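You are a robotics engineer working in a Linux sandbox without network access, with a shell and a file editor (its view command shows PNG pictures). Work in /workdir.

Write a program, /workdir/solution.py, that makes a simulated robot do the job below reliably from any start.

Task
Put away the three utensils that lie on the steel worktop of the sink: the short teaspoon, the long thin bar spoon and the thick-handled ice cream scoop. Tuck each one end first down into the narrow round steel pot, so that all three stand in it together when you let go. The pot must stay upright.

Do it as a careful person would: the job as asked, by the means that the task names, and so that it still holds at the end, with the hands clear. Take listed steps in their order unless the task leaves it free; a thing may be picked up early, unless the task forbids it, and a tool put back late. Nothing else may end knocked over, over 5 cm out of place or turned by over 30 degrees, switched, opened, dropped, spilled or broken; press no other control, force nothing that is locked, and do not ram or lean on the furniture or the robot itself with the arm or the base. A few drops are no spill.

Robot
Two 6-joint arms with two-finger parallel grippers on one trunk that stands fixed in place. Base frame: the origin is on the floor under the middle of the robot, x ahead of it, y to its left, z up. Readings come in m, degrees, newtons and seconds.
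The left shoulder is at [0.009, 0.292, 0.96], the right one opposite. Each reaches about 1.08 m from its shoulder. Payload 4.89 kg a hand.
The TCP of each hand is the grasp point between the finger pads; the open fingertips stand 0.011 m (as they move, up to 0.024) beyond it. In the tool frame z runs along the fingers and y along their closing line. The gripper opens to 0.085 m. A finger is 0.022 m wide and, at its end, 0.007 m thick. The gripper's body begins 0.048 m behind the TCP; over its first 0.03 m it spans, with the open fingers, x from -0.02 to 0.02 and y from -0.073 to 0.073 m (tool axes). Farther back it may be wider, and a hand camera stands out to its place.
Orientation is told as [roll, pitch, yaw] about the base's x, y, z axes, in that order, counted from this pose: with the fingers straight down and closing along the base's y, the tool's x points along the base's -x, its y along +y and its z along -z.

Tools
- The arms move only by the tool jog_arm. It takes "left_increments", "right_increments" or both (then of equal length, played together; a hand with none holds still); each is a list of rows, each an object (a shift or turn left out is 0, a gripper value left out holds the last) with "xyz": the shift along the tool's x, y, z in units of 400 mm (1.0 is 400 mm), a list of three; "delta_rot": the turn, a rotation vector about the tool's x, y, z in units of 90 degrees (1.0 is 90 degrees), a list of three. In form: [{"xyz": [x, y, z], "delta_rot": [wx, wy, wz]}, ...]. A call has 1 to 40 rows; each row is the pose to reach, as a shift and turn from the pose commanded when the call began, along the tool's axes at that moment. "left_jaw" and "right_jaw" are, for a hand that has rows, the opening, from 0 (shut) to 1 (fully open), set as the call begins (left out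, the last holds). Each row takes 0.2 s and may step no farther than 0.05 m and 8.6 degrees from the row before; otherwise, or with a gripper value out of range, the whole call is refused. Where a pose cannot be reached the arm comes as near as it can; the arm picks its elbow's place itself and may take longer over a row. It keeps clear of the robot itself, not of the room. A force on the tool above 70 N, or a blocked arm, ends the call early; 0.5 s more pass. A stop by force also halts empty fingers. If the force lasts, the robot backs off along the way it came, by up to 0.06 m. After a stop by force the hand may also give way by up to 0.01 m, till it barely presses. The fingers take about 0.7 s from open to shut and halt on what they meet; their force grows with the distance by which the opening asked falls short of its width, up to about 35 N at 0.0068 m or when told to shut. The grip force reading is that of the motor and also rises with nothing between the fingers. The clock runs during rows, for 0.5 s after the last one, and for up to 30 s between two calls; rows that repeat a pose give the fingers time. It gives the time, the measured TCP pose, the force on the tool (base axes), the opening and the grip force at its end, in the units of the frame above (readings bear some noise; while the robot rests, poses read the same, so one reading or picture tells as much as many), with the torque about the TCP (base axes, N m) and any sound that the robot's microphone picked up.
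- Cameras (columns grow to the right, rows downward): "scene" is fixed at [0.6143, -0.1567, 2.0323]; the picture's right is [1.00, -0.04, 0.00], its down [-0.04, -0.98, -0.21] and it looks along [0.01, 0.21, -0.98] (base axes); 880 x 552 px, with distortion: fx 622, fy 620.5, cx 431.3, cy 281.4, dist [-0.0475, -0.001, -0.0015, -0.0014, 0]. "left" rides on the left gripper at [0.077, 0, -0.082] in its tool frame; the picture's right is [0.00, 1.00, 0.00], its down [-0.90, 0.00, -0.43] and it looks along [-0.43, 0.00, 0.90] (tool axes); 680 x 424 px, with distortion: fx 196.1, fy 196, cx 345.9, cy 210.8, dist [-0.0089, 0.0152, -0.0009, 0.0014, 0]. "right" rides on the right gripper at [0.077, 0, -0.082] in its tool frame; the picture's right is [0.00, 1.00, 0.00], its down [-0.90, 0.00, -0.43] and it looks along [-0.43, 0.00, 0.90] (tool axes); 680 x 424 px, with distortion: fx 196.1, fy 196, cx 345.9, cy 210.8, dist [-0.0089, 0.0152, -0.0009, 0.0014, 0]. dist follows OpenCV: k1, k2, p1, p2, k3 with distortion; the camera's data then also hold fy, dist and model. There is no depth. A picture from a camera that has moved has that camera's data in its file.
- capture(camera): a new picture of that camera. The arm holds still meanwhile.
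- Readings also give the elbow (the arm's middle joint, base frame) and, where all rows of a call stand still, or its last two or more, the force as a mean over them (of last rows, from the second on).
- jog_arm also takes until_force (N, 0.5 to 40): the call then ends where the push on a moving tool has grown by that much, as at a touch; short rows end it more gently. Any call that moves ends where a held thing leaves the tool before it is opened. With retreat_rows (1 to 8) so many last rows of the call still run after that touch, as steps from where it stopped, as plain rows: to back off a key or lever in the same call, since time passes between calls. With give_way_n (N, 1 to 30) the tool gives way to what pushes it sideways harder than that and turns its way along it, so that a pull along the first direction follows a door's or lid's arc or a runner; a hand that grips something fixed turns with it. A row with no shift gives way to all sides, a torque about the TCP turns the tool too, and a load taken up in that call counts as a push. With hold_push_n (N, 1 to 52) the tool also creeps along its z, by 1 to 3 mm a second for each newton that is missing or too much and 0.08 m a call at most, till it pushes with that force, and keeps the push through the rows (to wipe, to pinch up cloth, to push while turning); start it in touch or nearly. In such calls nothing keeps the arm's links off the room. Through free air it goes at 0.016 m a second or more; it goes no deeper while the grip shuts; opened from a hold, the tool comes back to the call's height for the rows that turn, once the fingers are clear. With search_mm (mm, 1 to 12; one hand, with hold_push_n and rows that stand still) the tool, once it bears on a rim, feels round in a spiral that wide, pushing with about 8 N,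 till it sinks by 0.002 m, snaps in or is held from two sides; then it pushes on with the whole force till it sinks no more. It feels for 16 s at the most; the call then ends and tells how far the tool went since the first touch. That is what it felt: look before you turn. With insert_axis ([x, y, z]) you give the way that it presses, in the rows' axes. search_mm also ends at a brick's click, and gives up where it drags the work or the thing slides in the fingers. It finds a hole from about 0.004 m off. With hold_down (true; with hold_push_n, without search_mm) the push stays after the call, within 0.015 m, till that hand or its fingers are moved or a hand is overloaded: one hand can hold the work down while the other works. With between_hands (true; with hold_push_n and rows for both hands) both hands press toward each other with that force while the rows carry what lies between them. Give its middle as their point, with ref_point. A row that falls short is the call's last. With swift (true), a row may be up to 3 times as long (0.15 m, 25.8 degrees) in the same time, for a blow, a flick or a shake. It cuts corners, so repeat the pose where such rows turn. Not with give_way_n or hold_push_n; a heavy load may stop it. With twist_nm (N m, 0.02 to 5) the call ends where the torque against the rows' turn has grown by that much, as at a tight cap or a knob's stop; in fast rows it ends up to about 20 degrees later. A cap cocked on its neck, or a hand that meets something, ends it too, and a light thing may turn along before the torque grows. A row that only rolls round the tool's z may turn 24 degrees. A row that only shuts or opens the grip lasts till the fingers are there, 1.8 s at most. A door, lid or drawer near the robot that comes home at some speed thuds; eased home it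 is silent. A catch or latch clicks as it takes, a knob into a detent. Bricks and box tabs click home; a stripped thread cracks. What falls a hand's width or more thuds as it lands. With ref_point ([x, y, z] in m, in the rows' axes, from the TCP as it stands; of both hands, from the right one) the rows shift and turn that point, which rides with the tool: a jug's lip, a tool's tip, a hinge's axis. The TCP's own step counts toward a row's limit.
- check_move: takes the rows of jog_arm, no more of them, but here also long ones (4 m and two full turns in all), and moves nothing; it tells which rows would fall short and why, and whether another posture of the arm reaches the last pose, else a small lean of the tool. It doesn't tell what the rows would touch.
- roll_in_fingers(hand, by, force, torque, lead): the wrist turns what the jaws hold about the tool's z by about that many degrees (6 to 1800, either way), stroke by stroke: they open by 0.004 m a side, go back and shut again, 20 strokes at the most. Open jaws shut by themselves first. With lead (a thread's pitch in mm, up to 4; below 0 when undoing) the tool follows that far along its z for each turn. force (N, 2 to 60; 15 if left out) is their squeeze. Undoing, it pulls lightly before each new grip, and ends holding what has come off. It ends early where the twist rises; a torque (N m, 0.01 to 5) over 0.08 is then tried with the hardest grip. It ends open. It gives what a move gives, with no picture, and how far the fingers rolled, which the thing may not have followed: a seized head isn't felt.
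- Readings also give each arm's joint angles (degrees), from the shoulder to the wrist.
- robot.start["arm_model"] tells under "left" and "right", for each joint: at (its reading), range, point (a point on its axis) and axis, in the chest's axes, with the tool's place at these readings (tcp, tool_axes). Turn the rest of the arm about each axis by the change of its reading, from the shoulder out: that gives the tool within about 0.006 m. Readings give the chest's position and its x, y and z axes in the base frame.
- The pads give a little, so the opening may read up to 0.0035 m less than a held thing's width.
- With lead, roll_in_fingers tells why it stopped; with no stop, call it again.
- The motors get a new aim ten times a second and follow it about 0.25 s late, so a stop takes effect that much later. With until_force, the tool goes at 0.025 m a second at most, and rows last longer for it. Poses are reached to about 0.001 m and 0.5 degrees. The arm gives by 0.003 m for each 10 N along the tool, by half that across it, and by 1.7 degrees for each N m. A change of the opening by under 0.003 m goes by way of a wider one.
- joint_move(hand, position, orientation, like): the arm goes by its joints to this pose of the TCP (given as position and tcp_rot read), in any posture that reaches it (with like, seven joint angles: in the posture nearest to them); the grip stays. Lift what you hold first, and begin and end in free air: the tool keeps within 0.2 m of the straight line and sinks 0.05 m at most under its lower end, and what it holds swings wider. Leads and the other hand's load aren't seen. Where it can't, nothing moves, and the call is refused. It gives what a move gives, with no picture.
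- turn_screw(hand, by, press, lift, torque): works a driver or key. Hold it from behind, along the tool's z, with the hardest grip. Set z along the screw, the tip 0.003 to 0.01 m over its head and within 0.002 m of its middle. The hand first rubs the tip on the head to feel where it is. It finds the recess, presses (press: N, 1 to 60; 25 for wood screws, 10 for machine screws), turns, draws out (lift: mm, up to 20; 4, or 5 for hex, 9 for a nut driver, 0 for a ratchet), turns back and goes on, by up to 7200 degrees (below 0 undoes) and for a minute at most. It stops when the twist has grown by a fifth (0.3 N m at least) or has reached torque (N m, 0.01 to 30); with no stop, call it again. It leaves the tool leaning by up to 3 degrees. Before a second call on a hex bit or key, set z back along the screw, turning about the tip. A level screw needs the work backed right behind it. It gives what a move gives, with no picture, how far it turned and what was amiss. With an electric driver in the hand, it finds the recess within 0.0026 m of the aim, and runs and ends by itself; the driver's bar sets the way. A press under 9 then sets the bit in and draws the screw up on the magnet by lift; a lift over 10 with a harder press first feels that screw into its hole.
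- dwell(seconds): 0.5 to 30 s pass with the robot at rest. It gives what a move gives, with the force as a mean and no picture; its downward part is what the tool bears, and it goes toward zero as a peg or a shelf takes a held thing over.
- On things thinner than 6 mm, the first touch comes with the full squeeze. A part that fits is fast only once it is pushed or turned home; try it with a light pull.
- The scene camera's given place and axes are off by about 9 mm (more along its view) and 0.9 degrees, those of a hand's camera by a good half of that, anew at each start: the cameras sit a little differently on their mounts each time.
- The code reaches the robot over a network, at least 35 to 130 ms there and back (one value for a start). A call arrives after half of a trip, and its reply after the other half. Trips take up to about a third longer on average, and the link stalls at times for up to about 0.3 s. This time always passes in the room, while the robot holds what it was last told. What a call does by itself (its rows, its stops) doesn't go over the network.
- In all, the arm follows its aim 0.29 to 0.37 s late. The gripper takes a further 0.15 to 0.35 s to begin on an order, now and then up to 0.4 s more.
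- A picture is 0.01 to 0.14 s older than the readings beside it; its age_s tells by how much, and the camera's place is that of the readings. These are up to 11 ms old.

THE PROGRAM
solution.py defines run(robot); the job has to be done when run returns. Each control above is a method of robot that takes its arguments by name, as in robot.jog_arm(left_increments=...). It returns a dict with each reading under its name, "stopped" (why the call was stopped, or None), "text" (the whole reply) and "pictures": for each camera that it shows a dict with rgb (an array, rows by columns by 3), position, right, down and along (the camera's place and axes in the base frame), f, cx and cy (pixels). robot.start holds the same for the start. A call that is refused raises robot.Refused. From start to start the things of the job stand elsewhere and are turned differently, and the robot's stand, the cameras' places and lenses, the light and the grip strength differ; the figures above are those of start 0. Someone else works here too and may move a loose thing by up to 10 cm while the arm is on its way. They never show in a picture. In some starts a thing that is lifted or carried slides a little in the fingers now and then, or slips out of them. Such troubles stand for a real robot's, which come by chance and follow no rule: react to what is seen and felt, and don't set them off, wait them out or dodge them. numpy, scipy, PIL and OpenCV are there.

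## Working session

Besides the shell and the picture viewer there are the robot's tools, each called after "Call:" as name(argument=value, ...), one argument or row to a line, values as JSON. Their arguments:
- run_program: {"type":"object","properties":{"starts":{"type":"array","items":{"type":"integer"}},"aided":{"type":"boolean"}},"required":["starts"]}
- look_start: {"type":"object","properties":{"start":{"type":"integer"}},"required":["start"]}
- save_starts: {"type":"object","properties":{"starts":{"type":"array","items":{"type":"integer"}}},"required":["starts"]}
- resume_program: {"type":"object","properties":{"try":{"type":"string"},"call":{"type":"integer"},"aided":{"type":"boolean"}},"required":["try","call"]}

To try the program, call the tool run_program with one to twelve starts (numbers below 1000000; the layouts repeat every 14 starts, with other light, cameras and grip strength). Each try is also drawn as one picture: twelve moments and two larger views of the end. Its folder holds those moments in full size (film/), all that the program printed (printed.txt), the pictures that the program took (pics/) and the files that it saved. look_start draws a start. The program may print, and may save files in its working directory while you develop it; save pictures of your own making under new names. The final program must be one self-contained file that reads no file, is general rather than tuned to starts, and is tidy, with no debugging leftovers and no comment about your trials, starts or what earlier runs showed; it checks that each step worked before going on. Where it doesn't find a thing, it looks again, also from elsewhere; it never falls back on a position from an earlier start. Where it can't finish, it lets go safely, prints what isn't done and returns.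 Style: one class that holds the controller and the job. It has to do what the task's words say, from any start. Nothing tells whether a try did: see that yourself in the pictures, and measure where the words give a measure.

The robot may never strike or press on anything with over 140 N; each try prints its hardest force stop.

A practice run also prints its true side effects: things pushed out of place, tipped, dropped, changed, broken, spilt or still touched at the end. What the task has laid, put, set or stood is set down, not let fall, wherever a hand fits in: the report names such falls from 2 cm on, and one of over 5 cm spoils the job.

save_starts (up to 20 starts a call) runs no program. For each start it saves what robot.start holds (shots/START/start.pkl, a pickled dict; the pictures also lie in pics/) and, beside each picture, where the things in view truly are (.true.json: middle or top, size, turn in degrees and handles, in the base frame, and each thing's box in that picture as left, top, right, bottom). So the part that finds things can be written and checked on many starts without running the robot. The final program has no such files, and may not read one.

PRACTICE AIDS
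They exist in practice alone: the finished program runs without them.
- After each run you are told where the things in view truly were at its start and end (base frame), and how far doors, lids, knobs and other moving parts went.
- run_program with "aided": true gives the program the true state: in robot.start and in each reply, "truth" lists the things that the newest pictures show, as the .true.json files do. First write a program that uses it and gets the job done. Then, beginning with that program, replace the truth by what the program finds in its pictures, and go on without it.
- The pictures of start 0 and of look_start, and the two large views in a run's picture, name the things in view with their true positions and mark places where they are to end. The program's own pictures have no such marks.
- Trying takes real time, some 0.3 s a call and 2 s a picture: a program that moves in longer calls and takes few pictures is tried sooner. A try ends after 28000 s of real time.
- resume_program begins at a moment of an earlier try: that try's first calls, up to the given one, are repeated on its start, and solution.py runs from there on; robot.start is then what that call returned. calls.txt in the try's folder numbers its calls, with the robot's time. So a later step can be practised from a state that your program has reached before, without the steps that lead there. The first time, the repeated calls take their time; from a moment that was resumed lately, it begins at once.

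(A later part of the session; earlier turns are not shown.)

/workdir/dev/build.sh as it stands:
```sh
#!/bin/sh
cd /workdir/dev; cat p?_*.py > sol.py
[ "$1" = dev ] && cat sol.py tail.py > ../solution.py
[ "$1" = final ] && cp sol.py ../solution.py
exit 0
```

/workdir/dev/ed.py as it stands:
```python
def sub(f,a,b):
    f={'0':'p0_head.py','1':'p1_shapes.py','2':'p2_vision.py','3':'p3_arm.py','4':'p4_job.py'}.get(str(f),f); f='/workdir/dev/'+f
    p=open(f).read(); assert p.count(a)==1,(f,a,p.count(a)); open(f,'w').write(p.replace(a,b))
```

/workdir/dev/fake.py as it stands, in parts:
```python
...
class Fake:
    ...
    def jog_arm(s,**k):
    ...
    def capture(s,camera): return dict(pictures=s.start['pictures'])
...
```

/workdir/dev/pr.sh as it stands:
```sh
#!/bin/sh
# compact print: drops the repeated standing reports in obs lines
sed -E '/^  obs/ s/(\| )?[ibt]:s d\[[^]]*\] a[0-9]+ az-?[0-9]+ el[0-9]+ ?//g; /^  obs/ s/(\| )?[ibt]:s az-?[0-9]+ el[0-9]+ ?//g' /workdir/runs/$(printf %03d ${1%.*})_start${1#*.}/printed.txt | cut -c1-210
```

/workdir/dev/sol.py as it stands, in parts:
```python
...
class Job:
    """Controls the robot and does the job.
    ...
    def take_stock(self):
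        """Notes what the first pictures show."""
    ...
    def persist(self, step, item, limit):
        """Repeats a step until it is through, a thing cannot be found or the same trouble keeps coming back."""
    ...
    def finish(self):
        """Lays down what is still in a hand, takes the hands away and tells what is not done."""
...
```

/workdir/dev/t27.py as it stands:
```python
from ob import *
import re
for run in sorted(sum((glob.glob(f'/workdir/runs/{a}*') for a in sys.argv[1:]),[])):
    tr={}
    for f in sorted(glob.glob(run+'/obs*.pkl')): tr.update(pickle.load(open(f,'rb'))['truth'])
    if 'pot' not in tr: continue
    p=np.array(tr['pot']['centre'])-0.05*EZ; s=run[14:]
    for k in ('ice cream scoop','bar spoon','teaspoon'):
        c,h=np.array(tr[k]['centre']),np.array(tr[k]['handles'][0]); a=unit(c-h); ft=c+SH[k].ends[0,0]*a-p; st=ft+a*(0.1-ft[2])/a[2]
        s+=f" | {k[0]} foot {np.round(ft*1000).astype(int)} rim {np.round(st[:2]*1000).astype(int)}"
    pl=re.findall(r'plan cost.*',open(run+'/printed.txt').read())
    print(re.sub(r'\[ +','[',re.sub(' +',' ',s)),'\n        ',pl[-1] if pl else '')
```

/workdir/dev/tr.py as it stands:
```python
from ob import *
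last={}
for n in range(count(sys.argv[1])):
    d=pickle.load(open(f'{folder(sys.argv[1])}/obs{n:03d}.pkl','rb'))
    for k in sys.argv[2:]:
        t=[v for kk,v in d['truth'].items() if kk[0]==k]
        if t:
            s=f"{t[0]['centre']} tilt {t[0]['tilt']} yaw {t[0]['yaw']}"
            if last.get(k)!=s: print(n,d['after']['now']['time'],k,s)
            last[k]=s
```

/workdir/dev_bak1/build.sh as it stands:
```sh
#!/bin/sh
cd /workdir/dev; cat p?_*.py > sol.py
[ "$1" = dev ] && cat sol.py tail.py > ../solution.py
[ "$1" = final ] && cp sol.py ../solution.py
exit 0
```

```bash
cd /workdir/dev; pgrep -af fake.py; cat /tmp/f0.txt | grep -v -e width -e UNLOAD -e ready | cut -c1-150
```

```text
=== start 3
CHECKED p:l e3 | i:l e8 | b:l e5 | t:l e10 truth pot None
PICK ice cream scoop right (0.028, 4, True) cost 0.0 t=6.2
  plan cost 1.0 lean 21 dir -11 tool az -12 el 25 v [-19, 2, 12, -4, -3, -7] foot z 0.016
  plan cost 1.0 lean 21 dir -11 tool az -12 el 25 v [-19, 2, 12, -4, -3, -7] foot z 0.016
CHECKED p:l e4 | i:s az-5 el60 | b:l e2 | t:l e7 truth pot None
PICK bar spoon right (0.02, 0, False) cost 0.0 t=64.6
  plan cost 2.2 lean 16 dir -12 tool az 50 el 8 v [-17, -23, 9, -29, -4, -16] foot z 0.008
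  plan cost 2.2 lean 17 dir -12 tool az 49 el 8 v [-18, -23, 9, -29, -4, -16] foot z 0.008
CHECKED p:l e5 | i:s az-5 el60 | b:s az-13 el64 | t:l e7 truth pot None
PICK teaspoon left (0.008, -18, False) cost 1.0 t=114.4
LAY DOWN
PICK teaspoon left (0.008, 0, False) cost 0.0 t=140.6
  plan cost 2.1 lean 13 dir -63 tool az -42 el 16 v [-8, 26, -2, 15, -4, 8] foot z 0.044
  plan cost 2.1 lean 13 dir -67 tool az -44 el 16 v [-4, 26, 1, 15, -11, 9] foot z 0.044
CHECKED p:l e5 | i:s az-5 el60 | b:s az-13 el64 | t:s az-125 el68 truth pot None
END 197.6 ['l', 's', 's', 's'] cpu 63
=== start 8
CHECKED p:l e3 | i:l e9 | b:l e4 | t:l e6 truth pot None
PICK ice cream scoop right (0.028, 4, False) cost 1.8 t=6.4
  plan cost 0.8 lean 23 dir 26 tool az 27 el 27 v [-17, -8, 15, 8, 3, -1] foot z 0.016
  plan cost 0.8 lean 23 dir 26 tool az 27 el 27 v [-17, -8, 15, 8, 3, -1] foot z 0.016
CHECKED p:l e5 | i:s az20 el60 | b:l e4 | t:l e5 truth pot None
PICK bar spoon left (0.055, 0, False) cost 0.0 t=65.4
  plan cost 2.0 lean 15 dir 1 tool az -31 el 13 v [-22, 18, 3, 18, -9, 13] foot z 0.008
  plan cost 1.8 lean 19 dir 24 tool az -29 el 12 v [-23, 17, 5, 29, -6, 16] foot z 0.008
CHECKED p:l e5 | i:s az20 el60 | b:s az29 el64 | t:l e5 truth pot None
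PICK teaspoon left (0.008, -8, False) cost 0.8 t=119.4
LAY DOWN
PICK teaspoon left (0.008, 0, False) cost 0.0 t=164.6
  plan cost 2.2 lean 11 dir 36 tool az 26 el 15 v [0, -27, 9, -21, -5, -13] foot z 0.045
  plan cost 2.2 lean 11 dir 37 tool az 28 el 15 v [2, -27, 10, -20, -2, -13] foot z 0.045
CHECKED p:l e4 | i:s az20 el60 | b:s az29 el64 | t:s az16 el63 truth pot None
END 224.6 ['l', 's', 's', 's'] cpu 68
=== start 11
CHECKED p:l e3 | i:l e5 | b:l e5 | t:l e4 truth pot None
PICK ice cream scoop right (0.028, 4, False) cost 0.0 t=7.4
  plan cost 1.0 lean 21 dir 12 tool az 13 el 25 v [-19, -2, 12, 4, -1, 7] foot z 0.016
  plan cost 1.0 lean 21 dir 17 tool az 17 el 25 v [-19, -4, 12, 5, 3, 6] foot z 0.016
CHECKED p:l e4 | i:s az13 el60 | b:l e4 | t:l e3 truth pot None
PICK bar spoon left (0.055, 0, False) cost 0.0 t=70.0
  plan cost 2.3 lean 14 dir 3 tool az -46 el 9 v [-17, 23, 6, 24, -8, 13] foot z 0.008
  plan cost 2.1 lean 17 dir 14 tool az -47 el 8 v [-19, 21, 8, 28, -7, 14] foot z 0.008
CHECKED p:l e5 | i:s az13 el60 | b:s az20 el64 | t:l e3 truth pot None
PICK teaspoon left (0.008, 8, False) cost 0.8 t=131.4
LAY DOWN
PICK teaspoon left (0.008, 0, False) cost 0.0 t=165.0
  plan cost 2.2 lean 12 dir 33 tool az 19 el 15 v [-3, -27, 6, -21, 6, -16] foot z 0.045
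  plan cost 2.2 lean 11 dir 33 tool az 20 el 15 v [-3, -27, 7, -21, 5, -16] foot z 0.045
CHECKED p:l e4 | i:s az13 el60 | b:s az20 el64 | t:s az11 el62 truth pot None
END 230.0 ['l', 's', 's', 's'] cpu 61
=== start 4
CHECKED p:l e3 | i:l e7 | b:l e6 | t:l e4 truth pot None
PICK ice cream scoop right (0.028, 4, False) cost 0.0 t=9.8
  plan cost 1.1 lean 19 dir 33 tool az 28 el 23 v [-18, -6, 7, 10, -6, 7] foot z 0.016
  plan cost 1.1 lean 19 dir 33 tool az 27 el 23 v [-18, -6, 7, 10, -5, 8] foot z 0.016
CHECKED p:l e5 | i:s az30 el60 | b:l e4 | t:l e3 truth pot None
PICK bar spoon left (0.055, 0, False) cost 0.0 t=73.0
  plan cost 2.2 lean 10 dir 50 tool az -45 el -1 v [11, -25, 21, -13, 5, -15] foot z 0.008
  plan cost 2.2 lean 10 dir 50 tool az -47 el -1 v [11, -25, 21, -13, 5, -15] foot z 0.008
CHECKED p:l e5 | i:s az30 el60 | b:s az20 el62 | t:l e3 truth pot None
PICK teaspoon left (0.008, 0, False) cost 0.0 t=132.4
  plan cost 2.3 lean 12 dir 5 tool az 12 el 16 v [-21, 16, -10, 17, -7, 16] foot z 0.045
  plan cost 2.2 lean 11 dir 6 tool az 15 el 15 v [-20, 18, -10, 19, -6, 16] foot z 0.045
CHECKED p:l e5 | i:s az30 el60 | b:s az20 el62 | t:s az30 el64 truth pot None
END 197.4 ['l', 's', 's', 's'] cpu 50
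```

Call:
run_program(
  starts=[8,11,10,13,9,18],
  aided=true,
)

```text
start 8: the program ran to its end; ended at 504 s after 142 calls; force stops 0; side effects: none; picture: runs/013_start8/film.png
truly, at the start (base frame, m): ice cream scoop middle [0.879, -0.032, 0.923], turned -73.0 degrees; steel spoon pot middle [0.764, 0.268, 0.96], turned -144.0 degrees; teaspoon middle [0.916, 0.379, 0.918], turned -124.0 degrees; bar spoon middle [0.668, 0.123, 0.914], turned -87.0 degrees
truly, at the end (base frame, m): ice cream scoop middle [0.782, 0.278, 0.998], turned 31.0 degrees; steel spoon pot middle [0.764, 0.268, 0.96], turned -144.0 degrees; teaspoon middle [0.787, 0.264, 0.983], turned -9.0 degrees; bar spoon middle [0.787, 0.302, 1.047], turned 32.0 degrees
truly, parts that move: spray bottle trigger turns from 0 (shut) to 20 (open) degrees: -0 at the start, -0 to -0 on the way, -0 at the end; top sink unit drawer slides from 0 (shut) to 475 (open) mm: 0 at the start, 0 to 0 on the way, 0 at the end; second sink unit drawer slides from 0 (shut) to 475 (open) mm: 0 at the start, 0 to 0 on the way, 0 at the end; tap lever turns from 0 (shut) to 40 (open) degrees: 0 at the start, 0 to 0 on the way, 0 at the end; tap spout turns from 0 (shut) to 60 (open) degrees: 0 at the start, 0 to 0 on the way, 0 at the end
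-2] a1 [-1, 0, 1, 0, 0, -2] taken d[0,0,-1] a2
    [80] t=300.6 left rows 11 pos [0.7745, 0.3016, 1.1111] F [-1.0, 0.6, -0.2] gap 0.0036 :: stopped in row 10 (left hand): 
UNLOAD in pot [80] foot [-23.  13.   7.]
  obs018 [85] t=314.4 right p:l d[-1,0,0] e5  t0.30 p0.91
  obs019 [87] t=318.1 right p:l d[-1,0,0] e5  p0.69
    fit006 standing ice 0.59 [0.53, 0.54] d[-3,-2,0] a1 
    fit007 standing bar 0.46 [0.39, 0.5] d[-1,0,4] a0 
CHECKED p:l d[-1,0,0] e5 | i:s d[-3,-2,0] a1 az32 el59 | b:s d[-1,0,4] a0 az32 el66 truth pot [0.764, 0.268, 0.96]
PICK teaspoon left (0.008, -8, False) cost 1.8 t=318.1
  obs020 [90] t=353.7 left i:s d[-3,-2,0] a1 az32 el59 | b:s d[-1,0,4] a0 az32 el66 | t:l d[0,-1,-1] a3 e2  t0.21/0.70
  obs021 [92] t=356.6 left i:s d[-3,-2,0] a1 az32 el59 | b:s d[-1,0,4] a0 az32 el66 | t:l d[-1,-2,-1] a3 e2  t0.50/0.50
  width 0.0056
LAY DOWN
UNLOAD [102] foot [  -8. -125.    2.]
PICK teaspoon left (0.008, 0, False) cost 0.0 t=390.0
  obs022 [106] t=398.0 left i:s d[-3,-2,0] a1 az32 el59 | b:s d[-1,0,4] a0 az32 el66 | t:l d[3,1,0] a4 e2  t0.60/0.60
  obs023 [108] t=400.8 left i:s d[-3,-2,0] a1 az32 el59 | b:s d[-1,0,4] a0 az32 el66 | t:l d[3,1,0] a3 e2  t0.45/0.45
  width 0.0059
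  plan cost 2.3 lean 11 dir 35 tool az 31 el 15 v [6, -27, 15, -20, 2, -15] foot z 0.045
  obs024 [116] t=423.9 right p:l d[0,-1,0] e5 | i:s d[-2,-2,0] a1 az32 el59 | b:s d[0,-1,4] a0 az32 el66  p0.78
    fit008 held tea 0.48 [0.48, 0.38] d[2,2,2] a3 [1, 0, 2, 2, 0, 1] taken d[0,2,4] a3
  plan cost 2.2 lean 13 dir 33 tool az 30 el 15 v [4, -27, 15, -20, 1, -17] foot z 0.045
  obs025 [119] t=426.4 right p:l d[0,0,0] e5 | i:s d[-1,-2,0] a1 az32 el59 | b:s d[1,-1,4] a0 az32 el66 | t:h d[2,2,3] a1  p0.80
    fit009 held tea 0.43 [0.47, 0.31] d[-1,0,0] a1 [5, 0, 0, 2, 0, -20] taken d[1,1,4] a3
UNLOAD in pot [124] foot [  4. -26.  46.]
  obs026 [134] t=455.1 right p:l d[-1,-1,0] e4  p0.68
  obs027 [136] t=457.7 right p:l d[-1,-1,0] e4  p0.78
    fit010 standing ice 0.57 [0.57, 0.44] d[-2,-1,0] a2 
    fit011 standing bar 0.52 [0.49, 0.51] d[2,0,8] a3 
    fit012 standing tea 0.46 [0.38, 0.31] d[-17,4,-1] a20 
  obs028 [140] t=495.7 left i:s d[-2,-1,0] a2 az33 el59 | b:s d[2,0,8] a3 az31 el69 | t:s d[-17,4,-1] a20 az-5 el59  t0.36/0.44
CHECKED i:s d[-2,-1,0] a2 az33 el59 | b:s d[2,0,8] a3 az31 el69 | t:s d[-17,4,-1] a20 az-5 el59 truth pot [0.764, 0.268, 0.96]
END t 504.2 cpu 203 {'pot': 'lying', 'ice cream scoop': 'standing', 'bar spoon': 'standing', 'teaspoon': 'standing'}

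start 11: the program ran to its end; ended at 509 s after 156 calls; force stops 0; side effects: none; picture: runs/013_start11/film.png
truly, at the start (base frame, m): ice cream scoop middle [0.808, -0.11, 0.923], turned -109.0 degrees; steel spoon pot middle [0.921, 0.066, 0.96], turned 23.0 degrees; teaspoon middle [0.936, 0.199, 0.917], turned -119.0 degrees; bar spoon middle [0.658, 0.028, 0.914], turned 94.0 degrees
truly, at the end (base frame, m): ice cream scoop middle [0.94, 0.075, 0.998], turned 17.0 degrees; steel spoon pot middle [0.921, 0.066, 0.96], turned 23.0 degrees; teaspoon middle [0.923, 0.077, 0.999], turned -9.0 degrees; bar spoon middle [0.959, 0.071, 1.044], turned 28.0 degrees
truly, parts that move: spray bottle trigger turns from 0 (shut) to 20 (open) degrees: -0 at the start, -0 to -0 on the way, -0 at the end; top sink unit drawer slides from 0 (shut) to 475 (open) mm: 0 at the start, 0 to 0 on the way, 0 at the end; second sink unit drawer slides from 0 (shut) to 475 (open) mm: 0 at the start, 0 to 0 on the way, 0 at the end
truth pot [0.921, 0.066, 0.96]
PICK teaspoon left (0.008, 8, False) cost 0.8 t=337.8
  obs026 [103] t=360.9 left i:s d[-3,-2,-1] a2 az14 el60 | b:s d[6,-1,5] a2 az33 el65 | t:l d[0,-1,0] a1 e2  t0.75
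  obs027 [105] t=363.3 left i:s d[-3,-2,-1] a2 az14 el60 | b:s d[6,-1,5] a2 az33 el65 | t:l d[1,0,0] a2 e2  t0.73
  width 0.0064
LAY DOWN
UNLOAD [114] foot [-31. 104.   2.]
PICK teaspoon left (0.008, 0, False) cost 0.0 t=388.2
  obs028 [118] t=395.3 left p:l d[-2,0,0] e3 | i:s d[-3,-2,-1] a2 az14 el60 | b:s d[5,-1,5] a2 az33 el65 | t:l d[1,0,0] a0 e2  p0.55 t0.80
  obs029 [120] t=397.5 left i:s d[-3,-2,-1] a2 az14 el60 | b:s d[5,-1,5] a2 az33 el65 | t:l d[0,0,0] a0 e2  t0.56/0.56
  width 0.0058
  plan cost 2.3 lean 12 dir -46 tool az -32 el 16 v [-11, 25, -3, 16, -7, 13] foot z 0.045
  obs030 [130] t=426.1 right p:l d[-2,0,0] e3 | i:s d[-3,-2,-1] a2 az14 el60 | b:s d[5,-1,5] a2 az33 el65  p0.70
    fit008 held tea 0.41 [0.34, 0.39] d[-1,1,-6] a3 [6, 0, 0, 3, 0, 1] taken d[1,0,0] a0
  plan cost 2.2 lean 14 dir -34 tool az -36 el 15 v [-15, 23, -4, 15, -9, 12] foot z 0.044
  obs031 [133] t=428.8 right p:l d[-2,0,0] e3 | i:s d[-3,-2,-1] a2 az14 el60 | b:s d[5,-1,5] a2 az33 el65 | t:h d[-1,1,-5] a3  p0.59
    fit009 held tea 0.39 [0.35, 0.37] d[-2,1,-6] a7 [6, 0, 0, 8, 0, -4] taken d[0,0,0] a1
  plan cost 5.0 lean 18 dir -35 tool az -38 el 14 v [-18, 22, -4, 12, -6, 13] foot z 0.046
  obs032 [136] t=431.2 right p:l d[-2,0,0] e3 | i:s d[-3,-2,-1] a2 az14 el60 | b:s d[5,-1,5] a2 az33 el65 | t:h d[-1,2,-6] a6  p0.58
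    fit010 held tea 0.43 [0.34, 0.44] d[-1,1,-4] a5 [4, 0, 0, 6, 0, 1] taken d[1,1,0] a4
UNLOAD in pot [141] foot [-18.  21.  46.]
  obs033 [151] t=462.0 right p:l d[-1,1,0] e5  p0.73
  obs034 [153] t=464.6 right p:l d[1,1,0] e5  p0.65
    fit011 standing ice 0.46 [0.47, 0.36] d[-3,1,-1] a4 
    fit012 standing bar 0.51 [0.58, 0.38] d[3,0,-2] a0 
    fit013 standing tea 0.30 [0.3, 0.09] d[13,-18,-8] a9 
  obs035 [155] t=474.5 right p:l d[1,1,0] e5 | i:s d[-3,0,-1] a4 az17 el61 | b:s d[3,0,-2] a0 az29 el64  p0.87
    fit014 standing ice 0.45 [0.38, 0.35, 0.45] d[-5,0,1] a7 
    fit015 standing bar 0.48 [0.54, 0.42, 0.38] d[2,-1,-2] a3 
    fit016 standing tea 0.41 [0.4, 0.13, 0.05] d[13,-18,-6] a7 
CHECKED p:l d[1,1,0] e5 | i:s d[-5,0,1] a7 az15 el64 | b:s d[2,-1,-2] a3 az30 el66 | t:s d[13,-18,-6] a7 az7 el60 truth pot [0.921, 0.066, 0.96]
END t 509.1 cpu 192 {'pot': 'lying', 'ice cream scoop': 'standing', 'bar spoon': 'standing', 'teaspoon': 'standing'}

start 10: the program ran to its end; ended at 662 s after 157 calls; force stops 0; side effects: none; picture: runs/013_start10/film.png
truly, at the start (base frame, m): ice cream scoop middle [0.959, -0.034, 0.923], turned 6.0 degrees; steel spoon pot middle [0.906, 0.069, 0.96], turned 3.0 degrees; teaspoon middle [0.817, 0.196, 0.917], turned -81.0 degrees; bar spoon middle [0.724, 0.0, 0.914], turned -87.0 degrees
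truly, at the end (base frame, m): ice cream scoop middle [1.042, -0.022, 0.923], turned 6.0 degrees; steel spoon pot middle [0.904, 0.069, 0.96], turned 3.0 degrees; teaspoon middle [0.901, 0.064, 0.975], turned -57.0 degrees; bar spoon middle [0.951, 0.067, 1.037], turned -3.0 degrees
truly, parts that move: spray bottle trigger turns from 0 (shut) to 20 (open) degrees: -0 at the start, -0 to -0 on the way, -0 at the end; top sink unit drawer slides from 0 (shut) to 475 (open) mm: 0 at the start, 0 to 0 on the way, 0 at the end; second sink unit drawer slides from 0 (shut) to 475 (open) mm: 0 at the start, 0 to 0 on the way, 0 at the end
462.5
  obs031 [115] t=476.3 left b:s d[-1,-2,3] a1 az-4 el58 | t:l d[-1,-1,0] a2 e2  t0.58/0.56
  obs032 [117] t=479.2 left b:s d[-1,-2,3] a1 az-4 el58 | t:l d[1,-1,0] a0 e2  t0.47/0.47
  width 0.0059
  plan cost 1.9 lean 17 dir -68 tool az -51 el 20 v [-7, 21, 0, 5, 9, 10] foot z 0.042
  obs033 [125] t=501.8 right p:l d[-1,-2,0] e4 | i:l d[-3,-1,0] a1 e5 | b:s d[-1,-3,3] a1 az-4 el58  p0.81 i0.67
    fit003 held tea 0.40 [0.49, 0.26] d[2,-2,3] a2 [-4, 0, 1, -3, 0, 1] taken d[1,0,0] a2
  plan cost 2.2 lean 14 dir -70 tool az -43 el 19 v [-4, 18, 1, 5, 11, 12] foot z 0.045
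  obs034 [128] t=504.6 right p:l d[-1,-2,0] e4 | i:l d[-2,-1,0] a1 e5 | b:s d[-1,-3,3] a1 az-4 el58 | t:h d[2,-3,3] a2  p0.76 i0.69
    fit004 held tea 0.34 [0.22, 0.38] d[1,1,0] a3 [1, 0, 0, 1, 0, 3] taken d[1,0,0] a3
  plan cost 1.8 lean 16 dir -66 tool az -52 el 19 v [-7, 20, -1, 4, 10, 13] foot z 0.041
  obs035 [131] t=507.4 right p:l d[-1,-2,0] e4 | i:l d[-2,-1,0] a1 e5 | b:s d[-1,-3,3] a1 az-4 el58 | t:h d[1,0,-1] a3  p0.79 i0.70
    fit005 held tea 0.32 [0.35, 0.25] d[1,0,0] a2 [0, 0, 0, 1, 0, -5] taken d[1,0,0] a3
UNLOAD in pot [136] foot [-8. 19. 41.]
  obs036 [146] t=538.0 right p:l d[-2,-2,0] e6 | i:l d[-2,-1,0] a1 e5  i0.66 p0.68
  obs037 [148] t=540.7 right p:l d[-1,-2,0] e5 | i:l d[-2,-1,0] a1 e5  i0.50 p0.68
    fit006 standing bar 0.58 [0.54, 0.59] d[2,-1,0] a0 
    fit007 standing tea 0.43 [0.21, 0.46] d[1,-4,1] a6 
CHECKED p:l d[-1,-2,0] e5 | i:l d[-2,-1,0] a1 e5 | b:s d[2,-1,0] a0 az-3 el58 | t:s d[1,-4,1] a6 az-53 el60 truth pot [0.904, 0.069, 0.96]
the ice cream scoop cannot be got at
  obs038 [150] t=572.8 right p:l d[-1,-2,0] e4 | i:l d[-2,-1,0] a4 e6 | b:s d[2,-1,0] a0 az-3 el58 | t:s d[2,-4,1] a6 az-53 el60  p0.83 i0.64/0.64
the ice cream scoop cannot be got at
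  obs039 [152] t=594.9 right p:l d[-1,-2,0] e4 | i:l d[-1,-2,0] a4 e6 | b:s d[2,-2,0] a0 az-3 el58 | t:s d[2,-5,1] a6 az-53 el60  p0.84 i0.63/0.63
the ice cream scoop cannot be got at
  obs040 [154] t=615.5 right p:l d[-1,-2,0] e4 | i:l d[-2,-2,0] a3 e6 | b:s d[2,-1,0] a0 az-3 el58 | t:s d[2,-4,1] a6 az-53 el60  p0.83 i0.59/0.59
the ice cream scoop cannot be got at
  obs041 [156] t=637.0 right p:l d[-1,-3,0] e4 | i:l d[-2,-2,0] a4 e6 | b:s d[2,-2,0] a0 az-3 el58 | t:s d[2,-5,1] a6 az-53 el60  p0.87 i0.57/0.56
the ice cream scoop cannot be got at
Not done: the ice cream scoop is not in the pot.
END t 662.4 cpu 368 {'pot': 'lying', 'ice cream scoop': 'lying', 'bar spoon': 'standing', 'teaspoon': 'standing'}

start 13: the program ran to its end; ended at 374 s after 117 calls; force stops 0; side effects: none; picture: runs/013_start13/film.png
truly, at the start (base frame, m): ice cream scoop middle [0.875, 0.022, 0.923], turned -32.0 degrees; steel spoon pot middle [0.995, 0.19, 0.96], turned -114.0 degrees; teaspoon middle [0.661, 0.256, 0.917], turned 63.0 degrees; bar spoon middle [0.697, 0.025, 0.914], turned 78.0 degrees
truly, at the end (base frame, m): ice cream scoop middle [1.015, 0.188, 0.999], turned 2.0 degrees; steel spoon pot middle [0.995, 0.19, 0.96], turned -114.0 degrees; teaspoon middle [0.996, 0.195, 0.997], turned -31.0 degrees; bar spoon middle [1.036, 0.21, 1.042], turned 6.0 degrees
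truly, parts that move: top sink unit drawer slides from 0 (shut) to 475 (open) mm: 0 at the start, 0 to 0 on the way, 0 at the end; spray bottle trigger turns from 0 (shut) to 20 (open) degrees: -0 at the start, -0 to -0 on the way, -0 at the end; second sink unit drawer slides from 0 (shut) to 475 (open) mm: 0 at the start, 0 to 0 on the way, 0 at the end; third sink unit drawer slides from 0 (shut) to 475 (open) mm: 0 at the start, 0 to 0 on the way, 0 at the end; tap spout turns from 0 (shut) to 60 (open) degrees: 0 at the start, 0 to 0 on the way, 0 at the end
5 right p:l d[-1,0,0] e4 | i:s d[-2,1,1] a1 az1 el59 | t:l d[2,-2,0] a1 e6  p0.69 t0.65
    fit003 held bar 0.61 [0.63, 0.55] d[-1,0,-1] a1 [2, 0, -1, 0, 0, 0] taken d[1,0,1] a1
  plan cost 2.2 lean 18 dir 8 tool az -41 el 12 v [-17, 23, 13, 27, -7, 15] foot z 0.008
  obs014 [71] t=223.7 right p:l d[-1,0,0] e4 | i:s d[-2,1,1] a1 az1 el59 | b:h d[-1,0,0] a0 | t:l d[2,-1,0] a2 e6  p0.68 t0.69
    fit004 held bar 0.67 [0.71, 0.59] d[-1,0,2] a0 [0, 0, -2, 0, -1, 5] taken d[0,0,1] a1
    [76] t=238.3 left rows 11 pos [1.0219, 0.2355, 1.1102] F [0.8, -0.4, 0.5] gap 0.0039 :: stopped in row 7 (left hand):  
UNLOAD in pot [76] foot [-17.  23.  10.]
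  obs015 [82] t=255.2 left p:l d[-1,0,0] e5 | t:l d[0,-2,0] a1 e7  t0.85 p0.63
  obs016 [84] t=258.1 left p:l d[0,0,0] e5 | t:l d[2,-6,0] a3 e5  t0.63 p0.64
    fit005 standing ice 0.51 [0.45, 0.49] d[2,0,1] a2 
    fit006 standing bar 0.69 [0.63, 0.68] d[0,0,0] a0 
CHECKED p:l d[0,0,0] e5 | i:s d[2,0,1] a2 az6 el59 | b:s d[0,0,0] a0 az8 el61 | t:l d[2,-6,0] a3 e5 truth pot [0.995, 0.19, 0.96]
PICK teaspoon left (0.008, 0, False) cost 0.0 t=258.1
  obs017 [86] t=285.0 left i:s d[2,0,1] a2 az6 el59 | b:s d[0,0,0] a0 az8 el61 | t:l d[0,-1,0] a0 e2  t0.64
  obs018 [88] t=287.0 left i:s d[2,0,1] a2 az6 el59 | b:s d[0,0,0] a0 az8 el61 | t:l d[1,0,0] a0 e2  t0.57/0.57
  width 0.006
  plan cost 2.5 lean 12 dir -41 tool az -32 el 16 v [-12, 25, -3, 17, -4, 13] foot z 0.045
  obs019 [96] t=311.2 right p:l d[-1,0,0] e4 | i:s d[1,0,1] a2 az6 el59 | b:s d[0,0,0] a0 az8 el61  p0.70
    fit007 held tea 0.60 [0.64, 0.48] d[0,-1,2] a1 [-2, 0, 0, 0, 0, 7] taken d[0,0,1] a1
  plan cost 2.5 lean 13 dir -50 tool az -41 el 17 v [-9, 26, -1, 16, -8, 12] foot z 0.046
  obs020 [99] t=313.7 right p:l d[-1,0,0] e4 | i:s d[1,0,1] a2 az6 el59 | b:s d[0,0,0] a0 az8 el61 | t:h d[0,-1,2] a0  p0.65
    fit008 held tea 0.55 [0.53, 0.5] d[-1,-1,-4] a1 [5, -1, 1, 1, 0, 0] taken d[0,0,1] a1
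UNLOAD in pot [104] foot [-9. 26. 46.]
  obs021 [114] t=340.8 right p:l d[-1,-1,0] e4  p0.81
  obs022 [116] t=343.3 right p:l d[0,-1,0] e5  p0.74
    fit009 standing ice 0.56 [0.49, 0.54] d[-4,8,2] a6 
    fit010 standing bar 0.67 [0.55, 0.68] d[1,0,3] a2 
    fit011 standing tea 0.60 [0.48, 0.54] d[17,-14,1] a29 
CHECKED p:l d[0,-1,0] e5 | i:s d[-4,8,2] a6 az1 el66 | b:s d[1,0,3] a2 az4 el62 | t:s d[17,-14,1] a29 az35 el61 truth pot [0.995, 0.19, 0.96]
END t 373.6 cpu 136 {'pot': 'lying', 'ice cream scoop': 'standing', 'bar spoon': 'standing', 'teaspoon': 'standing'}

start 9: the program ran to its end; ended at 372 s after 109 calls; force stops 0; side effects: none; picture: runs/013_start9/film.png
truly, at the start (base frame, m): ice cream scoop middle [0.848, -0.02, 0.923], turned 111.0 degrees; steel spoon pot middle [0.816, 0.158, 0.96], turned -79.0 degrees; teaspoon middle [0.687, 0.334, 0.917], turned -14.0 degrees; bar spoon middle [0.71, -0.05, 0.914], turned -95.0 degrees
truly, at the end (base frame, m): ice cream scoop middle [0.874, 0.115, 0.998], turned 27.0 degrees; steel spoon pot middle [0.855, 0.107, 0.96], turned -78.0 degrees; teaspoon middle [0.873, 0.094, 0.982], turned -4.0 degrees; bar spoon middle [0.88, 0.145, 1.044], turned 33.0 degrees
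truly, parts that move: top sink unit drawer slides from 0 (shut) to 475 (open) mm: 0 at the start, 0 to 0 on the way, 0 at the end; second sink unit drawer slides from 0 (shut) to 475 (open) mm: 0 at the start, 0 to 0 on the way, 0 at the end; third sink unit drawer slides from 0 (shut) to 475 (open) mm: 0 at the start, 0 to 0 on the way, 0 at the end; spray bottle trigger turns from 0 (shut) to 20 (open) degrees: -0 at the start, -0 to -0 on the way, -0 at the end
,0,0] e5 | i:s d[3,-3,-1] a1 az29 el58 | t:l d[2,-2,0] a3 e8  p0.65 t0.50
    fit003 held bar 0.66 [0.62, 0.66] d[0,0,2] a1 [0, 0, -1, -1, 0, 8] taken d[1,0,2] a2
  plan cost 0.7 lean 25 dir 36 tool az -39 el 8 v [-27, 2, 8, 28, -12, 8] foot z 0.008
  obs015 [61] t=209.7 right p:l d[0,0,0] e5 | i:s d[3,-4,-1] a1 az29 el58 | b:h d[0,1,2] a1 | t:l d[0,-1,0] a3 e8  p0.60 t0.52
    fit004 held bar 0.69 [0.68, 0.66] d[0,1,2] a1 [0, 0, -1, -1, 0, 2] taken d[1,1,2] a1
    [66] t=224.7 left rows 11 pos [0.8821, 0.1721, 1.1002] F [-0.1, 0.9, 0.2] gap 0.004 :: stopped in row 7 (left hand):  
UNLOAD in pot [66] foot [-25.   3.  10.]
  obs016 [71] t=238.5 right p:l d[0,1,0] e6 | t:l d[2,0,0] a3 e7  t0.51 p0.64
  obs017 [73] t=242.1 right p:l d[-1,1,0] e6 | t:l d[2,0,0] a3 e7  t0.68 p0.86
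    fit005 standing ice 0.45 [0.4, 0.42] d[-1,0,2] a2 
    fit006 standing bar 0.52 [0.56, 0.45] d[-1,0,2] a1 
CHECKED p:l d[-1,1,0] e6 | i:s d[-1,0,2] a2 az25 el60 | b:s d[-1,0,2] a1 az34 el62 | t:l d[2,0,0] a3 e7 truth pot [0.855, 0.107, 0.96]
PICK teaspoon left (0.008, 0, False) cost 0.0 t=242.1
  obs018 [77] t=279.1 left i:s d[-1,0,2] a2 az25 el60 | b:s d[-1,0,2] a1 az34 el62 | t:l d[2,-1,0] a2 e2  t0.83
  obs019 [79] t=281.1 left i:s d[-1,0,2] a2 az25 el60 | b:s d[-1,0,2] a1 az34 el62 | t:l d[0,0,0] a2 e2  t0.76
  width 0.006
  plan cost 2.3 lean 11 dir 25 tool az 20 el 15 v [0, -27, 10, -23, 6, -15] foot z 0.045
  obs020 [88] t=305.2 right p:l d[-1,2,0] e6 | i:s d[-1,1,2] a2 az25 el60 | b:s d[-1,1,2] a1 az34 el62  p0.80
    fit007 held tea 0.53 [0.54, 0.43] d[1,0,1] a2 [0, -1, 0, 1, 0, 6] taken d[1,0,0] a1
  plan cost 2.3 lean 12 dir 22 tool az 21 el 15 v [0, -27, 10, -23, 4, -16] foot z 0.046
  obs021 [91] t=307.7 right p:l d[-1,0,0] e6 | i:s d[-2,-1,2] a2 az25 el60 | b:s d[-1,-1,2] a1 az34 el62 | t:h d[1,0,1] a3  p0.58
    fit008 held tea 0.44 [0.39, 0.38] d[0,1,-1] a2 [2, 0, 0, 0, 0, -2] taken d[1,0,1] a2
UNLOAD in pot [96] foot [ -0. -27.  46.]
  obs022 [106] t=338.1 right p:l d[-1,-1,0] e4  p0.65
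  obs023 [108] t=341.5 right p:l d[-1,-1,0] e4  p0.63
    fit009 standing ice 0.49 [0.52, 0.34] d[2,-4,1] a7 
    fit010 standing bar 0.48 [0.48, 0.44] d[0,0,3] a2 
    fit011 standing tea 0.44 [0.31, 0.4] d[-9,21,12] a27 
CHECKED p:l d[-1,-1,0] e4 | i:s d[2,-4,1] a7 az36 el63 | b:s d[0,0,3] a2 az34 el64 | t:s d[-9,21,12] a27 az17 el49 truth pot [0.855, 0.107, 0.96]
END t 371.5 cpu 134 {'pot': 'lying', 'ice cream scoop': 'standing', 'bar spoon': 'standing', 'teaspoon': 'standing'}

start 18: the program ran to its end; ended at 362 s after 103 calls; force stops 0; side effects: none; picture: runs/013_start18/film.png
truly, at the start (base frame, m): ice cream scoop middle [0.728, -0.235, 0.923], turned -45.0 degrees; steel spoon pot middle [0.897, -0.011, 0.96], turned -173.0 degrees; teaspoon middle [0.85, 0.172, 0.917], turned 107.0 degrees; bar spoon middle [0.717, 0.244, 0.914], turned 65.0 degrees
truly, at the end (base frame, m): ice cream scoop middle [0.917, -0.009, 0.998], turned 10.0 degrees; steel spoon pot middle [0.897, -0.011, 0.96], turned -173.0 degrees; teaspoon middle [0.907, -0.03, 0.996], turned -18.0 degrees; bar spoon middle [0.932, 0.016, 1.044], turned 13.0 degrees
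truly, parts that move: spray bottle trigger turns from 0 (shut) to 20 (open) degrees: -0 at the start, -0 to -0 on the way, -0 at the end; top sink unit drawer slides from 0 (shut) to 475 (open) mm: 0 at the start, 0 to 0 on the way, 0 at the end; second sink unit drawer slides from 0 (shut) to 475 (open) mm: 0 at the start, 0 to 0 on the way, 0 at the end
ight p:l d[-1,0,0] e5 | i:s d[-5,-1,4] a5 az9 el64 | t:l d[1,3,0] a0 e4  p0.70 t0.48
    fit003 held bar 0.64 [0.67, 0.58] d[0,0,2] a1 [1, 0, -1, -1, 0, 3] taken d[1,0,3] a1
  plan cost 2.0 lean 20 dir 14 tool az -51 el 9 v [-21, 20, 11, 28, -10, 13] foot z 0.008
  obs013 [56] t=198.8 right p:l d[0,0,0] e5 | i:s d[-4,-1,4] a5 az9 el64 | b:h d[1,0,2] a1 | t:l d[1,3,0] a0 e4  p0.64 t0.44
    fit004 held bar 0.66 [0.7, 0.58] d[0,0,2] a0 [1, 0, -1, -1, 0, 5] taken d[1,0,3] a1
    [61] t=213.6 left rows 10 pos [0.9275, 0.0414, 1.1089] F [0.3, 1.0, 0.4] gap 0.004 :: stopped in row 7 (left hand):  
UNLOAD in pot [61] foot [-22.  19.  11.]
  obs014 [66] t=228.5 right p:l d[-1,0,0] e5 | t:l d[1,3,0] a0 e4  t0.60 p0.70
  obs015 [68] t=232.4 right p:l d[-1,1,0] e5 | t:l d[1,3,0] a0 e4  t0.57 p0.86
    fit005 standing ice 0.58 [0.59, 0.47] d[-4,0,2] a6 
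    fit006 standing bar 0.54 [0.54, 0.5] d[1,1,2] a1 
CHECKED p:l d[-1,1,0] e5 | i:s d[-4,0,2] a6 az9 el64 | b:s d[1,1,2] a1 az13 el62 | t:l d[1,3,0] a0 e4 truth pot [0.897, -0.011, 0.96]
PICK teaspoon left (0.008, 0, False) cost 0.0 t=232.4
  obs016 [71] t=267.6 left i:s d[-4,0,2] a6 az9 el64 | b:s d[1,1,2] a1 az13 el62 | t:l d[1,1,0] a1 e2  t0.80
  obs017 [73] t=269.7 left i:s d[-4,0,2] a6 az9 el64 | b:s d[1,1,2] a1 az13 el62 | t:l d[0,0,0] a1 e2  t0.77
  width 0.0061
  plan cost 2.4 lean 11 dir 27 tool az 18 el 15 v [-7, -26, 2, -21, -3, -17] foot z 0.044
  obs018 [82] t=295.2 right p:l d[1,2,0] e6 | i:s d[-3,1,2] a6 az9 el64 | b:s d[3,1,2] a1 az13 el62  p0.73
    fit007 held tea 0.46 [0.47, 0.34] d[1,0,0] a3 [1, 0, 1, 2, 0, 6] taken d[0,1,1] a2
  plan cost 2.9 lean 13 dir 13 tool az 8 el 15 v [-11, -25, 2, -22, -7, -15] foot z 0.043
  obs019 [85] t=298.0 right p:l d[0,0,0] e6 | i:s d[-3,-1,2] a6 az9 el64 | b:s d[2,-1,2] a1 az13 el62 | t:h d[1,0,0] a5  p0.58
    fit008 held tea 0.59 [0.53, 0.52] d[2,0,2] a5 [-1, -1, 1, 2, 0, 6] taken d[1,0,1] a3
UNLOAD in pot [90] foot [-10. -25.  43.]
  obs020 [100] t=329.4 right p:l d[-1,1,0] e4  p0.71
  obs021 [102] t=332.0 right p:l d[-1,0,0] e5  p0.68
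    fit009 standing ice 0.59 [0.54, 0.56] d[-5,-1,4] a5 
    fit010 standing bar 0.62 [0.64, 0.56] d[-1,0,1] a1 
    fit011 standing tea 0.39 [0.39, 0.28] d[-4,1,-2] a13 
CHECKED p:l d[-1,0,0] e5 | i:s d[-5,-1,4] a5 az9 el64 | b:s d[-1,0,1] a1 az13 el63 | t:s d[-4,1,-2] a13 az-4 el57 truth pot [0.897, -0.011, 0.96]
END t 361.6 cpu 138 {'pot': 'lying', 'ice cream scoop': 'standing', 'bar spoon': 'standing', 'teaspoon': 'standing'}
```

```bash
cd /workdir/dev; python t27.py 013 2>/dev/null; ./pr.sh 13.10 | head -24; python tr.py 13.9 p; sed -n 100,114p ../runs/013_start13/calls.txt; cat > /workdir/solution.py <<'E'
import numpy as np
def show(robot,tag,cam='right'):
    r=robot.capture(camera=cam); t=r['truth']; t=t['things'] if isinstance(t,dict) else t
    T={x['name']:x for x in t}; p=np.array(T['steel spoon pot']['centre'])-[0,0,.05]; s=tag
    for k,L in (('ice cream scoop',.083),('teaspoon',.066)):
        if k in T:
            c,h=np.array(T[k]['centre']),np.array(T[k]['handles'][0]); a=(c-h)/np.linalg.norm(c-h)
            s+=f" | {k[:3]} c {np.round((c-p)*1000)} foot {np.round((c-L*a-p)*1000)} yaw {T[k]['yaw']} tilt {T[k]['tilt']}"
    print(s,p)
def run(robot):
    print(robot.start['left_position'],robot.start['left_tcp_rot'],robot.start['left_finger_gap'])
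    show(robot,'start')
    for gap in np.linspace(0.006,0.038,7)[1:]:
        r=robot.jog_arm(left_increments=[{}],left_jaw=gap/0.085)
        show(robot,f"{gap:.4f} {r['left_finger_gap']}")
    r=robot.jog_arm(left_increments=[{'xyz':[0,0,-0.008*i/0.4]} for i in range(1,9)])
    show(robot,'back')
E
```

```text
013_start10 | i foot [55 -99 13] rim [-9223372036854775808 -9223372036854775808] | b foot [-27 1 7] rim [30 -1] | t foot [-17 20 5] rim [5 -19] 
         plan cost 1.8 lean 16 dir -66 tool az -52 el 19 v [-7, 20, -1, 4, 10, 13] foot z 0.041
013_start11 | i foot [-24 -5 18] rim [26 11] | b foot [-17 -24 8] rim [23 -3] | t foot [-29 14 31] rim [8 10] 
         plan cost 5.0 lean 18 dir -35 tool az -38 el 14 v [-18, 22, -4, 12, -6, 13] foot z 0.046
013_start13 | i foot [-22 -4 18] rim [27 -2] | b foot [-25 10 8] rim [24 17] | t foot [-24 19 27] rim [6 2] 
         plan cost 2.5 lean 13 dir -50 tool az -41 el 17 v [-9, 26, -1, 16, -8, 12] foot z 0.046
013_start18 | i foot [-22 -6 17] rim [27 3] | b foot [-26 11 8] rim [18 23] | t foot [-32 -5 37] rim [22 -23] 
         plan cost 2.9 lean 13 dir 13 tool az 8 el 15 v [-11, -25, 2, -22, -7, -15] foot z 0.043
013_start8 | i foot [-19 -12 17] rim [24 14] | b foot [-25 5 8] rim [9 26] | t foot [9 -4 8] rim [29 -4] 
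         plan cost 2.2 lean 13 dir 33 tool az 30 el 15 v [4, -27, 15, -20, 1, -17] foot z 0.045
013_start9 | i foot [-20 -12 17] rim [26 11] | b foot [-26 -1 9] rim [11 28] | t foot [0 -13 8] rim [26 -13] 
         plan cost 2.3 lean 12 dir 22 tool az 21 el 15 v [0, -27, 10, -23, 4, -16] foot z 0.046
ready p:l d[15,-11,0] e35 | i:l d[20,-11,0] a1 e35 | b:l d[15,-15,-1] a1 e35 | t:l d[14,-10,0] a1 e35 ['p0.71/0.38', 'i0.92/0.39', 'b1.00/1.00', 't0.97/0.51']
  obs000 [3] t=21.2 left p:l d[0,1,0] e3 | i:l d[1,5,0] a3 e4 | t:l d[0,0,0] a2 e4  i0.03/0.65 b0.33/0.25 t0.43/0.69 p0.04/0.89
CHECKED p:l d[0,1,0] e3 | i:l d[1,5,0] a3 e4 | t:l d[0,0,0] a2 e4 truth pot [0.906, 0.069, 0.96]
the ice cream scoop cannot be got at
  obs001 [5] t=53.9 left p:l d[-1,1,0] e4 | i:l d[0,2,0] a0 e3 | b:l d[1,0,-1] a1 e5 | t:l d[0,0,0] a2 e4  p0.85 b0.34/0.96 t0.94 i0.90/0.90
PICK ice cream scoop left (-0.03, -38, False) cost 1.2 t=53.9
  obs002 [7] t=83.2 left i:l d[-4,-1,0] a0 e22  i0.06/0.56
the ice cream scoop lies otherwise than planned for
  obs003 [9] t=91.2 left p:l d[-1,1,0] e4 | i:l d[0,3,0] a0 e5 | b:l d[1,2,-1] a2 e5 | t:l d[0,0,0] a1 e5  p0.84 b0.58 t0.73 i0.71/0.72
the ice cream scoop cannot be got at
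  obs004 [11] t=112.7 left p:l d[-2,1,0] e4 | i:l d[-1,3,0] a0 e4  p0.80 i0.68/0.78
the ice cream scoop cannot be got at
  obs005 [13] t=132.3 left p:l d[-1,1,0] e4 | i:l d[0,2,0] a0 e5 | b:l d[1,1,-1] a2 e5 | t:l d[0,0,0] a2 e5  p0.81 b0.56 t0.72 i0.74/0.75
the ice cream scoop cannot be got at
  obs006 [15] t=149.8 left p:l d[-1,1,0] e4 | i:l d[0,2,0] a0 e5 | b:l d[1,1,-1] a2 e5 | t:l d[-1,0,0] a2 e5  p0.84 b0.55 t0.73 i0.74/0.73
the ice cream scoop cannot be got at
PICK bar spoon left (0.02, 0, False) cost 0.0 t=149.8
  obs007 [18] t=183.7 left b:l d[-1,-3,-1] a1 e2  b0.67
  obs008 [20] t=185.9 left b:l d[0,-3,-1] a1 e2  b0.58/0.61
  width 0.0038
  plan cost 0.2 lean 31 dir -26 tool az -11 el 30 v [-25, 12, 25, -12, -1, -1] foot z 0.008
    [26] t=204.2 left rows 25 pos [0.7825, 0.0369, 1.1277] F [-0.4, -0.7, -1.2] gap 0.0 :: stopped in row 11 (left hand): the held thing left the tool; the commanded pose is now the measured one 
UNLOAD [26] foot [-193.   85.  131.]
the bar spoon slipped out
0 22.9 p [0.816, 0.158, 0.96] tilt 0 yaw -79.0
1 52.2 p [0.854, 0.106, 0.96] tilt 0 yaw -78.0
10 148.8 p [0.855, 0.107, 0.96] tilt 0 yaw -78.0
100 313.9 s capture
101 315.4 s jog_arm
102 317.4 s jog_arm
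103 322.3 s jog_arm
104 324.6 s jog_arm
105 326.0 s jog_arm
106 327.1 s jog_arm
107 328.3 s jog_arm
108 329.4 s jog_arm
109 330.5 s jog_arm
110 331.5 s jog_arm
111 334.4 s jog_arm
112 339.4 s jog_arm
113 340.8 s jog_arm
114 340.8 s capture
```

Call:
resume_program(
  try="013_start13",
  call=104,
  aided=true,
)

```text
start 13: the program ran to its end; ended at 333 s after 15 calls; force stops 0; side effects: none; picture: runs/014_start13/film.png
truly, at the start (base frame, m): ice cream scoop middle [0.875, 0.022, 0.923], turned -32.0 degrees; steel spoon pot middle [0.995, 0.19, 0.96], turned -114.0 degrees; teaspoon middle [0.661, 0.256, 0.917], turned 63.0 degrees; bar spoon middle [0.697, 0.025, 0.914], turned 78.0 degrees
truly, at the end (base frame, m): ice cream scoop middle [1.015, 0.187, 0.999], turned 1.0 degrees; steel spoon pot middle [0.995, 0.19, 0.96], turned -114.0 degrees; teaspoon middle [0.997, 0.199, 0.991], turned -9.0 degrees; bar spoon middle [1.036, 0.211, 1.042], turned 6.0 degrees; spray bottle trigger middle [0.988, -0.168, 1.135], turned to -0.0 degrees (shut 0.0, open 20.0); top sink unit drawer middle [0.825, 0.02, 0.787], slid to 0.0 (shut 0.0, open 0.475); spray bottle middle [1.0, -0.203, 1.045], turned -70.0 degrees
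truly, parts that move: top sink unit drawer slides from 0 (shut) to 475 (open) mm: 0 at the start, 0 to 0 on the way, 0 at the end; spray bottle trigger turns from 0 (shut) to 20 (open) degrees: -0 at the start, -0 to -0 on the way, -0 at the end; second sink unit drawer slides from 0 (shut) to 475 (open) mm: 0 at the start, 0 to 0 on the way, 0 at the end; third sink unit drawer slides from 0 (shut) to 475 (open) mm: 0 at the start, 0 to 0 on the way, 0 at the end; tap spout turns from 0 (shut) to 60 (open) degrees: 0 at the start, 0 to 0 on the way, 0 at the end
[0.9818, 0.2172, 1.0422] [6.2, -74.2, -46.8] 0.006
start | ice c [20. -3. 89.] foot [-22.  -3.  18.] yaw 1.0 tilt 60 | tea c [ -1.  18. 120.] foot [-14.  28.  56.] yaw -49.0 tilt 75 [0.995 0.19  0.91 ]
0.0113 0.0109 | ice c [20. -3. 89.] foot [-22.  -3.  18.] yaw 1.0 tilt 60 | tea c [ -2.  16. 112.] foot [-15.  29.  49.] yaw -39.0 tilt 71 [0.995 0.19  0.91 ]
0.0167 0.0168 | ice c [20. -3. 89.] foot [-22.  -3.  18.] yaw 1.0 tilt 60 | tea c [ 2.  9. 81.] foot [-29.  16.  23.] yaw -9.0 tilt 64 [0.995 0.19  0.91 ]
0.0220 0.022 | ice c [20. -3. 89.] foot [-22.  -3.  18.] yaw 1.0 tilt 60 | tea c [ 2.  9. 81.] foot [-29.  16.  23.] yaw -9.0 tilt 64 [0.995 0.19  0.91 ]
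0.0273 0.027 | ice c [20. -3. 89.] foot [-22.  -3.  18.] yaw 1.0 tilt 60 | tea c [ 2.  9. 81.] foot [-29.  16.  23.] yaw -9.0 tilt 64 [0.995 0.19  0.91 ]
0.0327 0.0333 | ice c [20. -3. 89.] foot [-22.  -3.  18.] yaw 1.0 tilt 60 | tea c [ 2.  9. 81.] foot [-29.  16.  23.] yaw -9.0 tilt 64 [0.995 0.19  0.91 ]
0.0380 0.038 | ice c [20. -3. 89.] foot [-22.  -3.  18.] yaw 1.0 tilt 60 | tea c [ 2.  9. 81.] foot [-29.  16.  23.] yaw -9.0 tilt 64 [0.995 0.19  0.91 ]
back | ice c [20. -3. 89.] foot [-22.  -3.  18.] yaw 1.0 tilt 60 | tea c [ 2.  9. 81.] foot [-29.  16.  23.] yaw -9.0 tilt 64 [0.995 0.19  0.91 ]
```

```bash
cd /workdir/dev; mkdir -p ../dev_bak2; cp p?_*.py tail.py ../dev_bak2/; python - <<'E'
from ed import sub
sub(1,'''    grips=[(0.008, 0.012, 0.006)], other_grips=[(-0.025, 0.006, 0.008), (-0.052, 0.002, 0.009)],
    tilts=(0,), rolls=(0,), release=0.038, sink=0.04, shows_at=0.33)''','''    grips=[(0.047, 0.012, 0.028)], other_grips=[(0.008, 0.012, 0.006), (-0.025, 0.006, 0.008), (-0.052, 0.002, 0.009)],
    tilts=(0,), rolls=(0,), release=0.04, sink=0.015, shows_at=0.33)''')
E
./build.sh dev; cat >> ../solution.py <<'E'

def _only(self):
    self.take_stock(); self.persist(self.put_away, self.utensils[2], 8); self.finish()
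Job.run = _only
E
```

```text
(no output)
```

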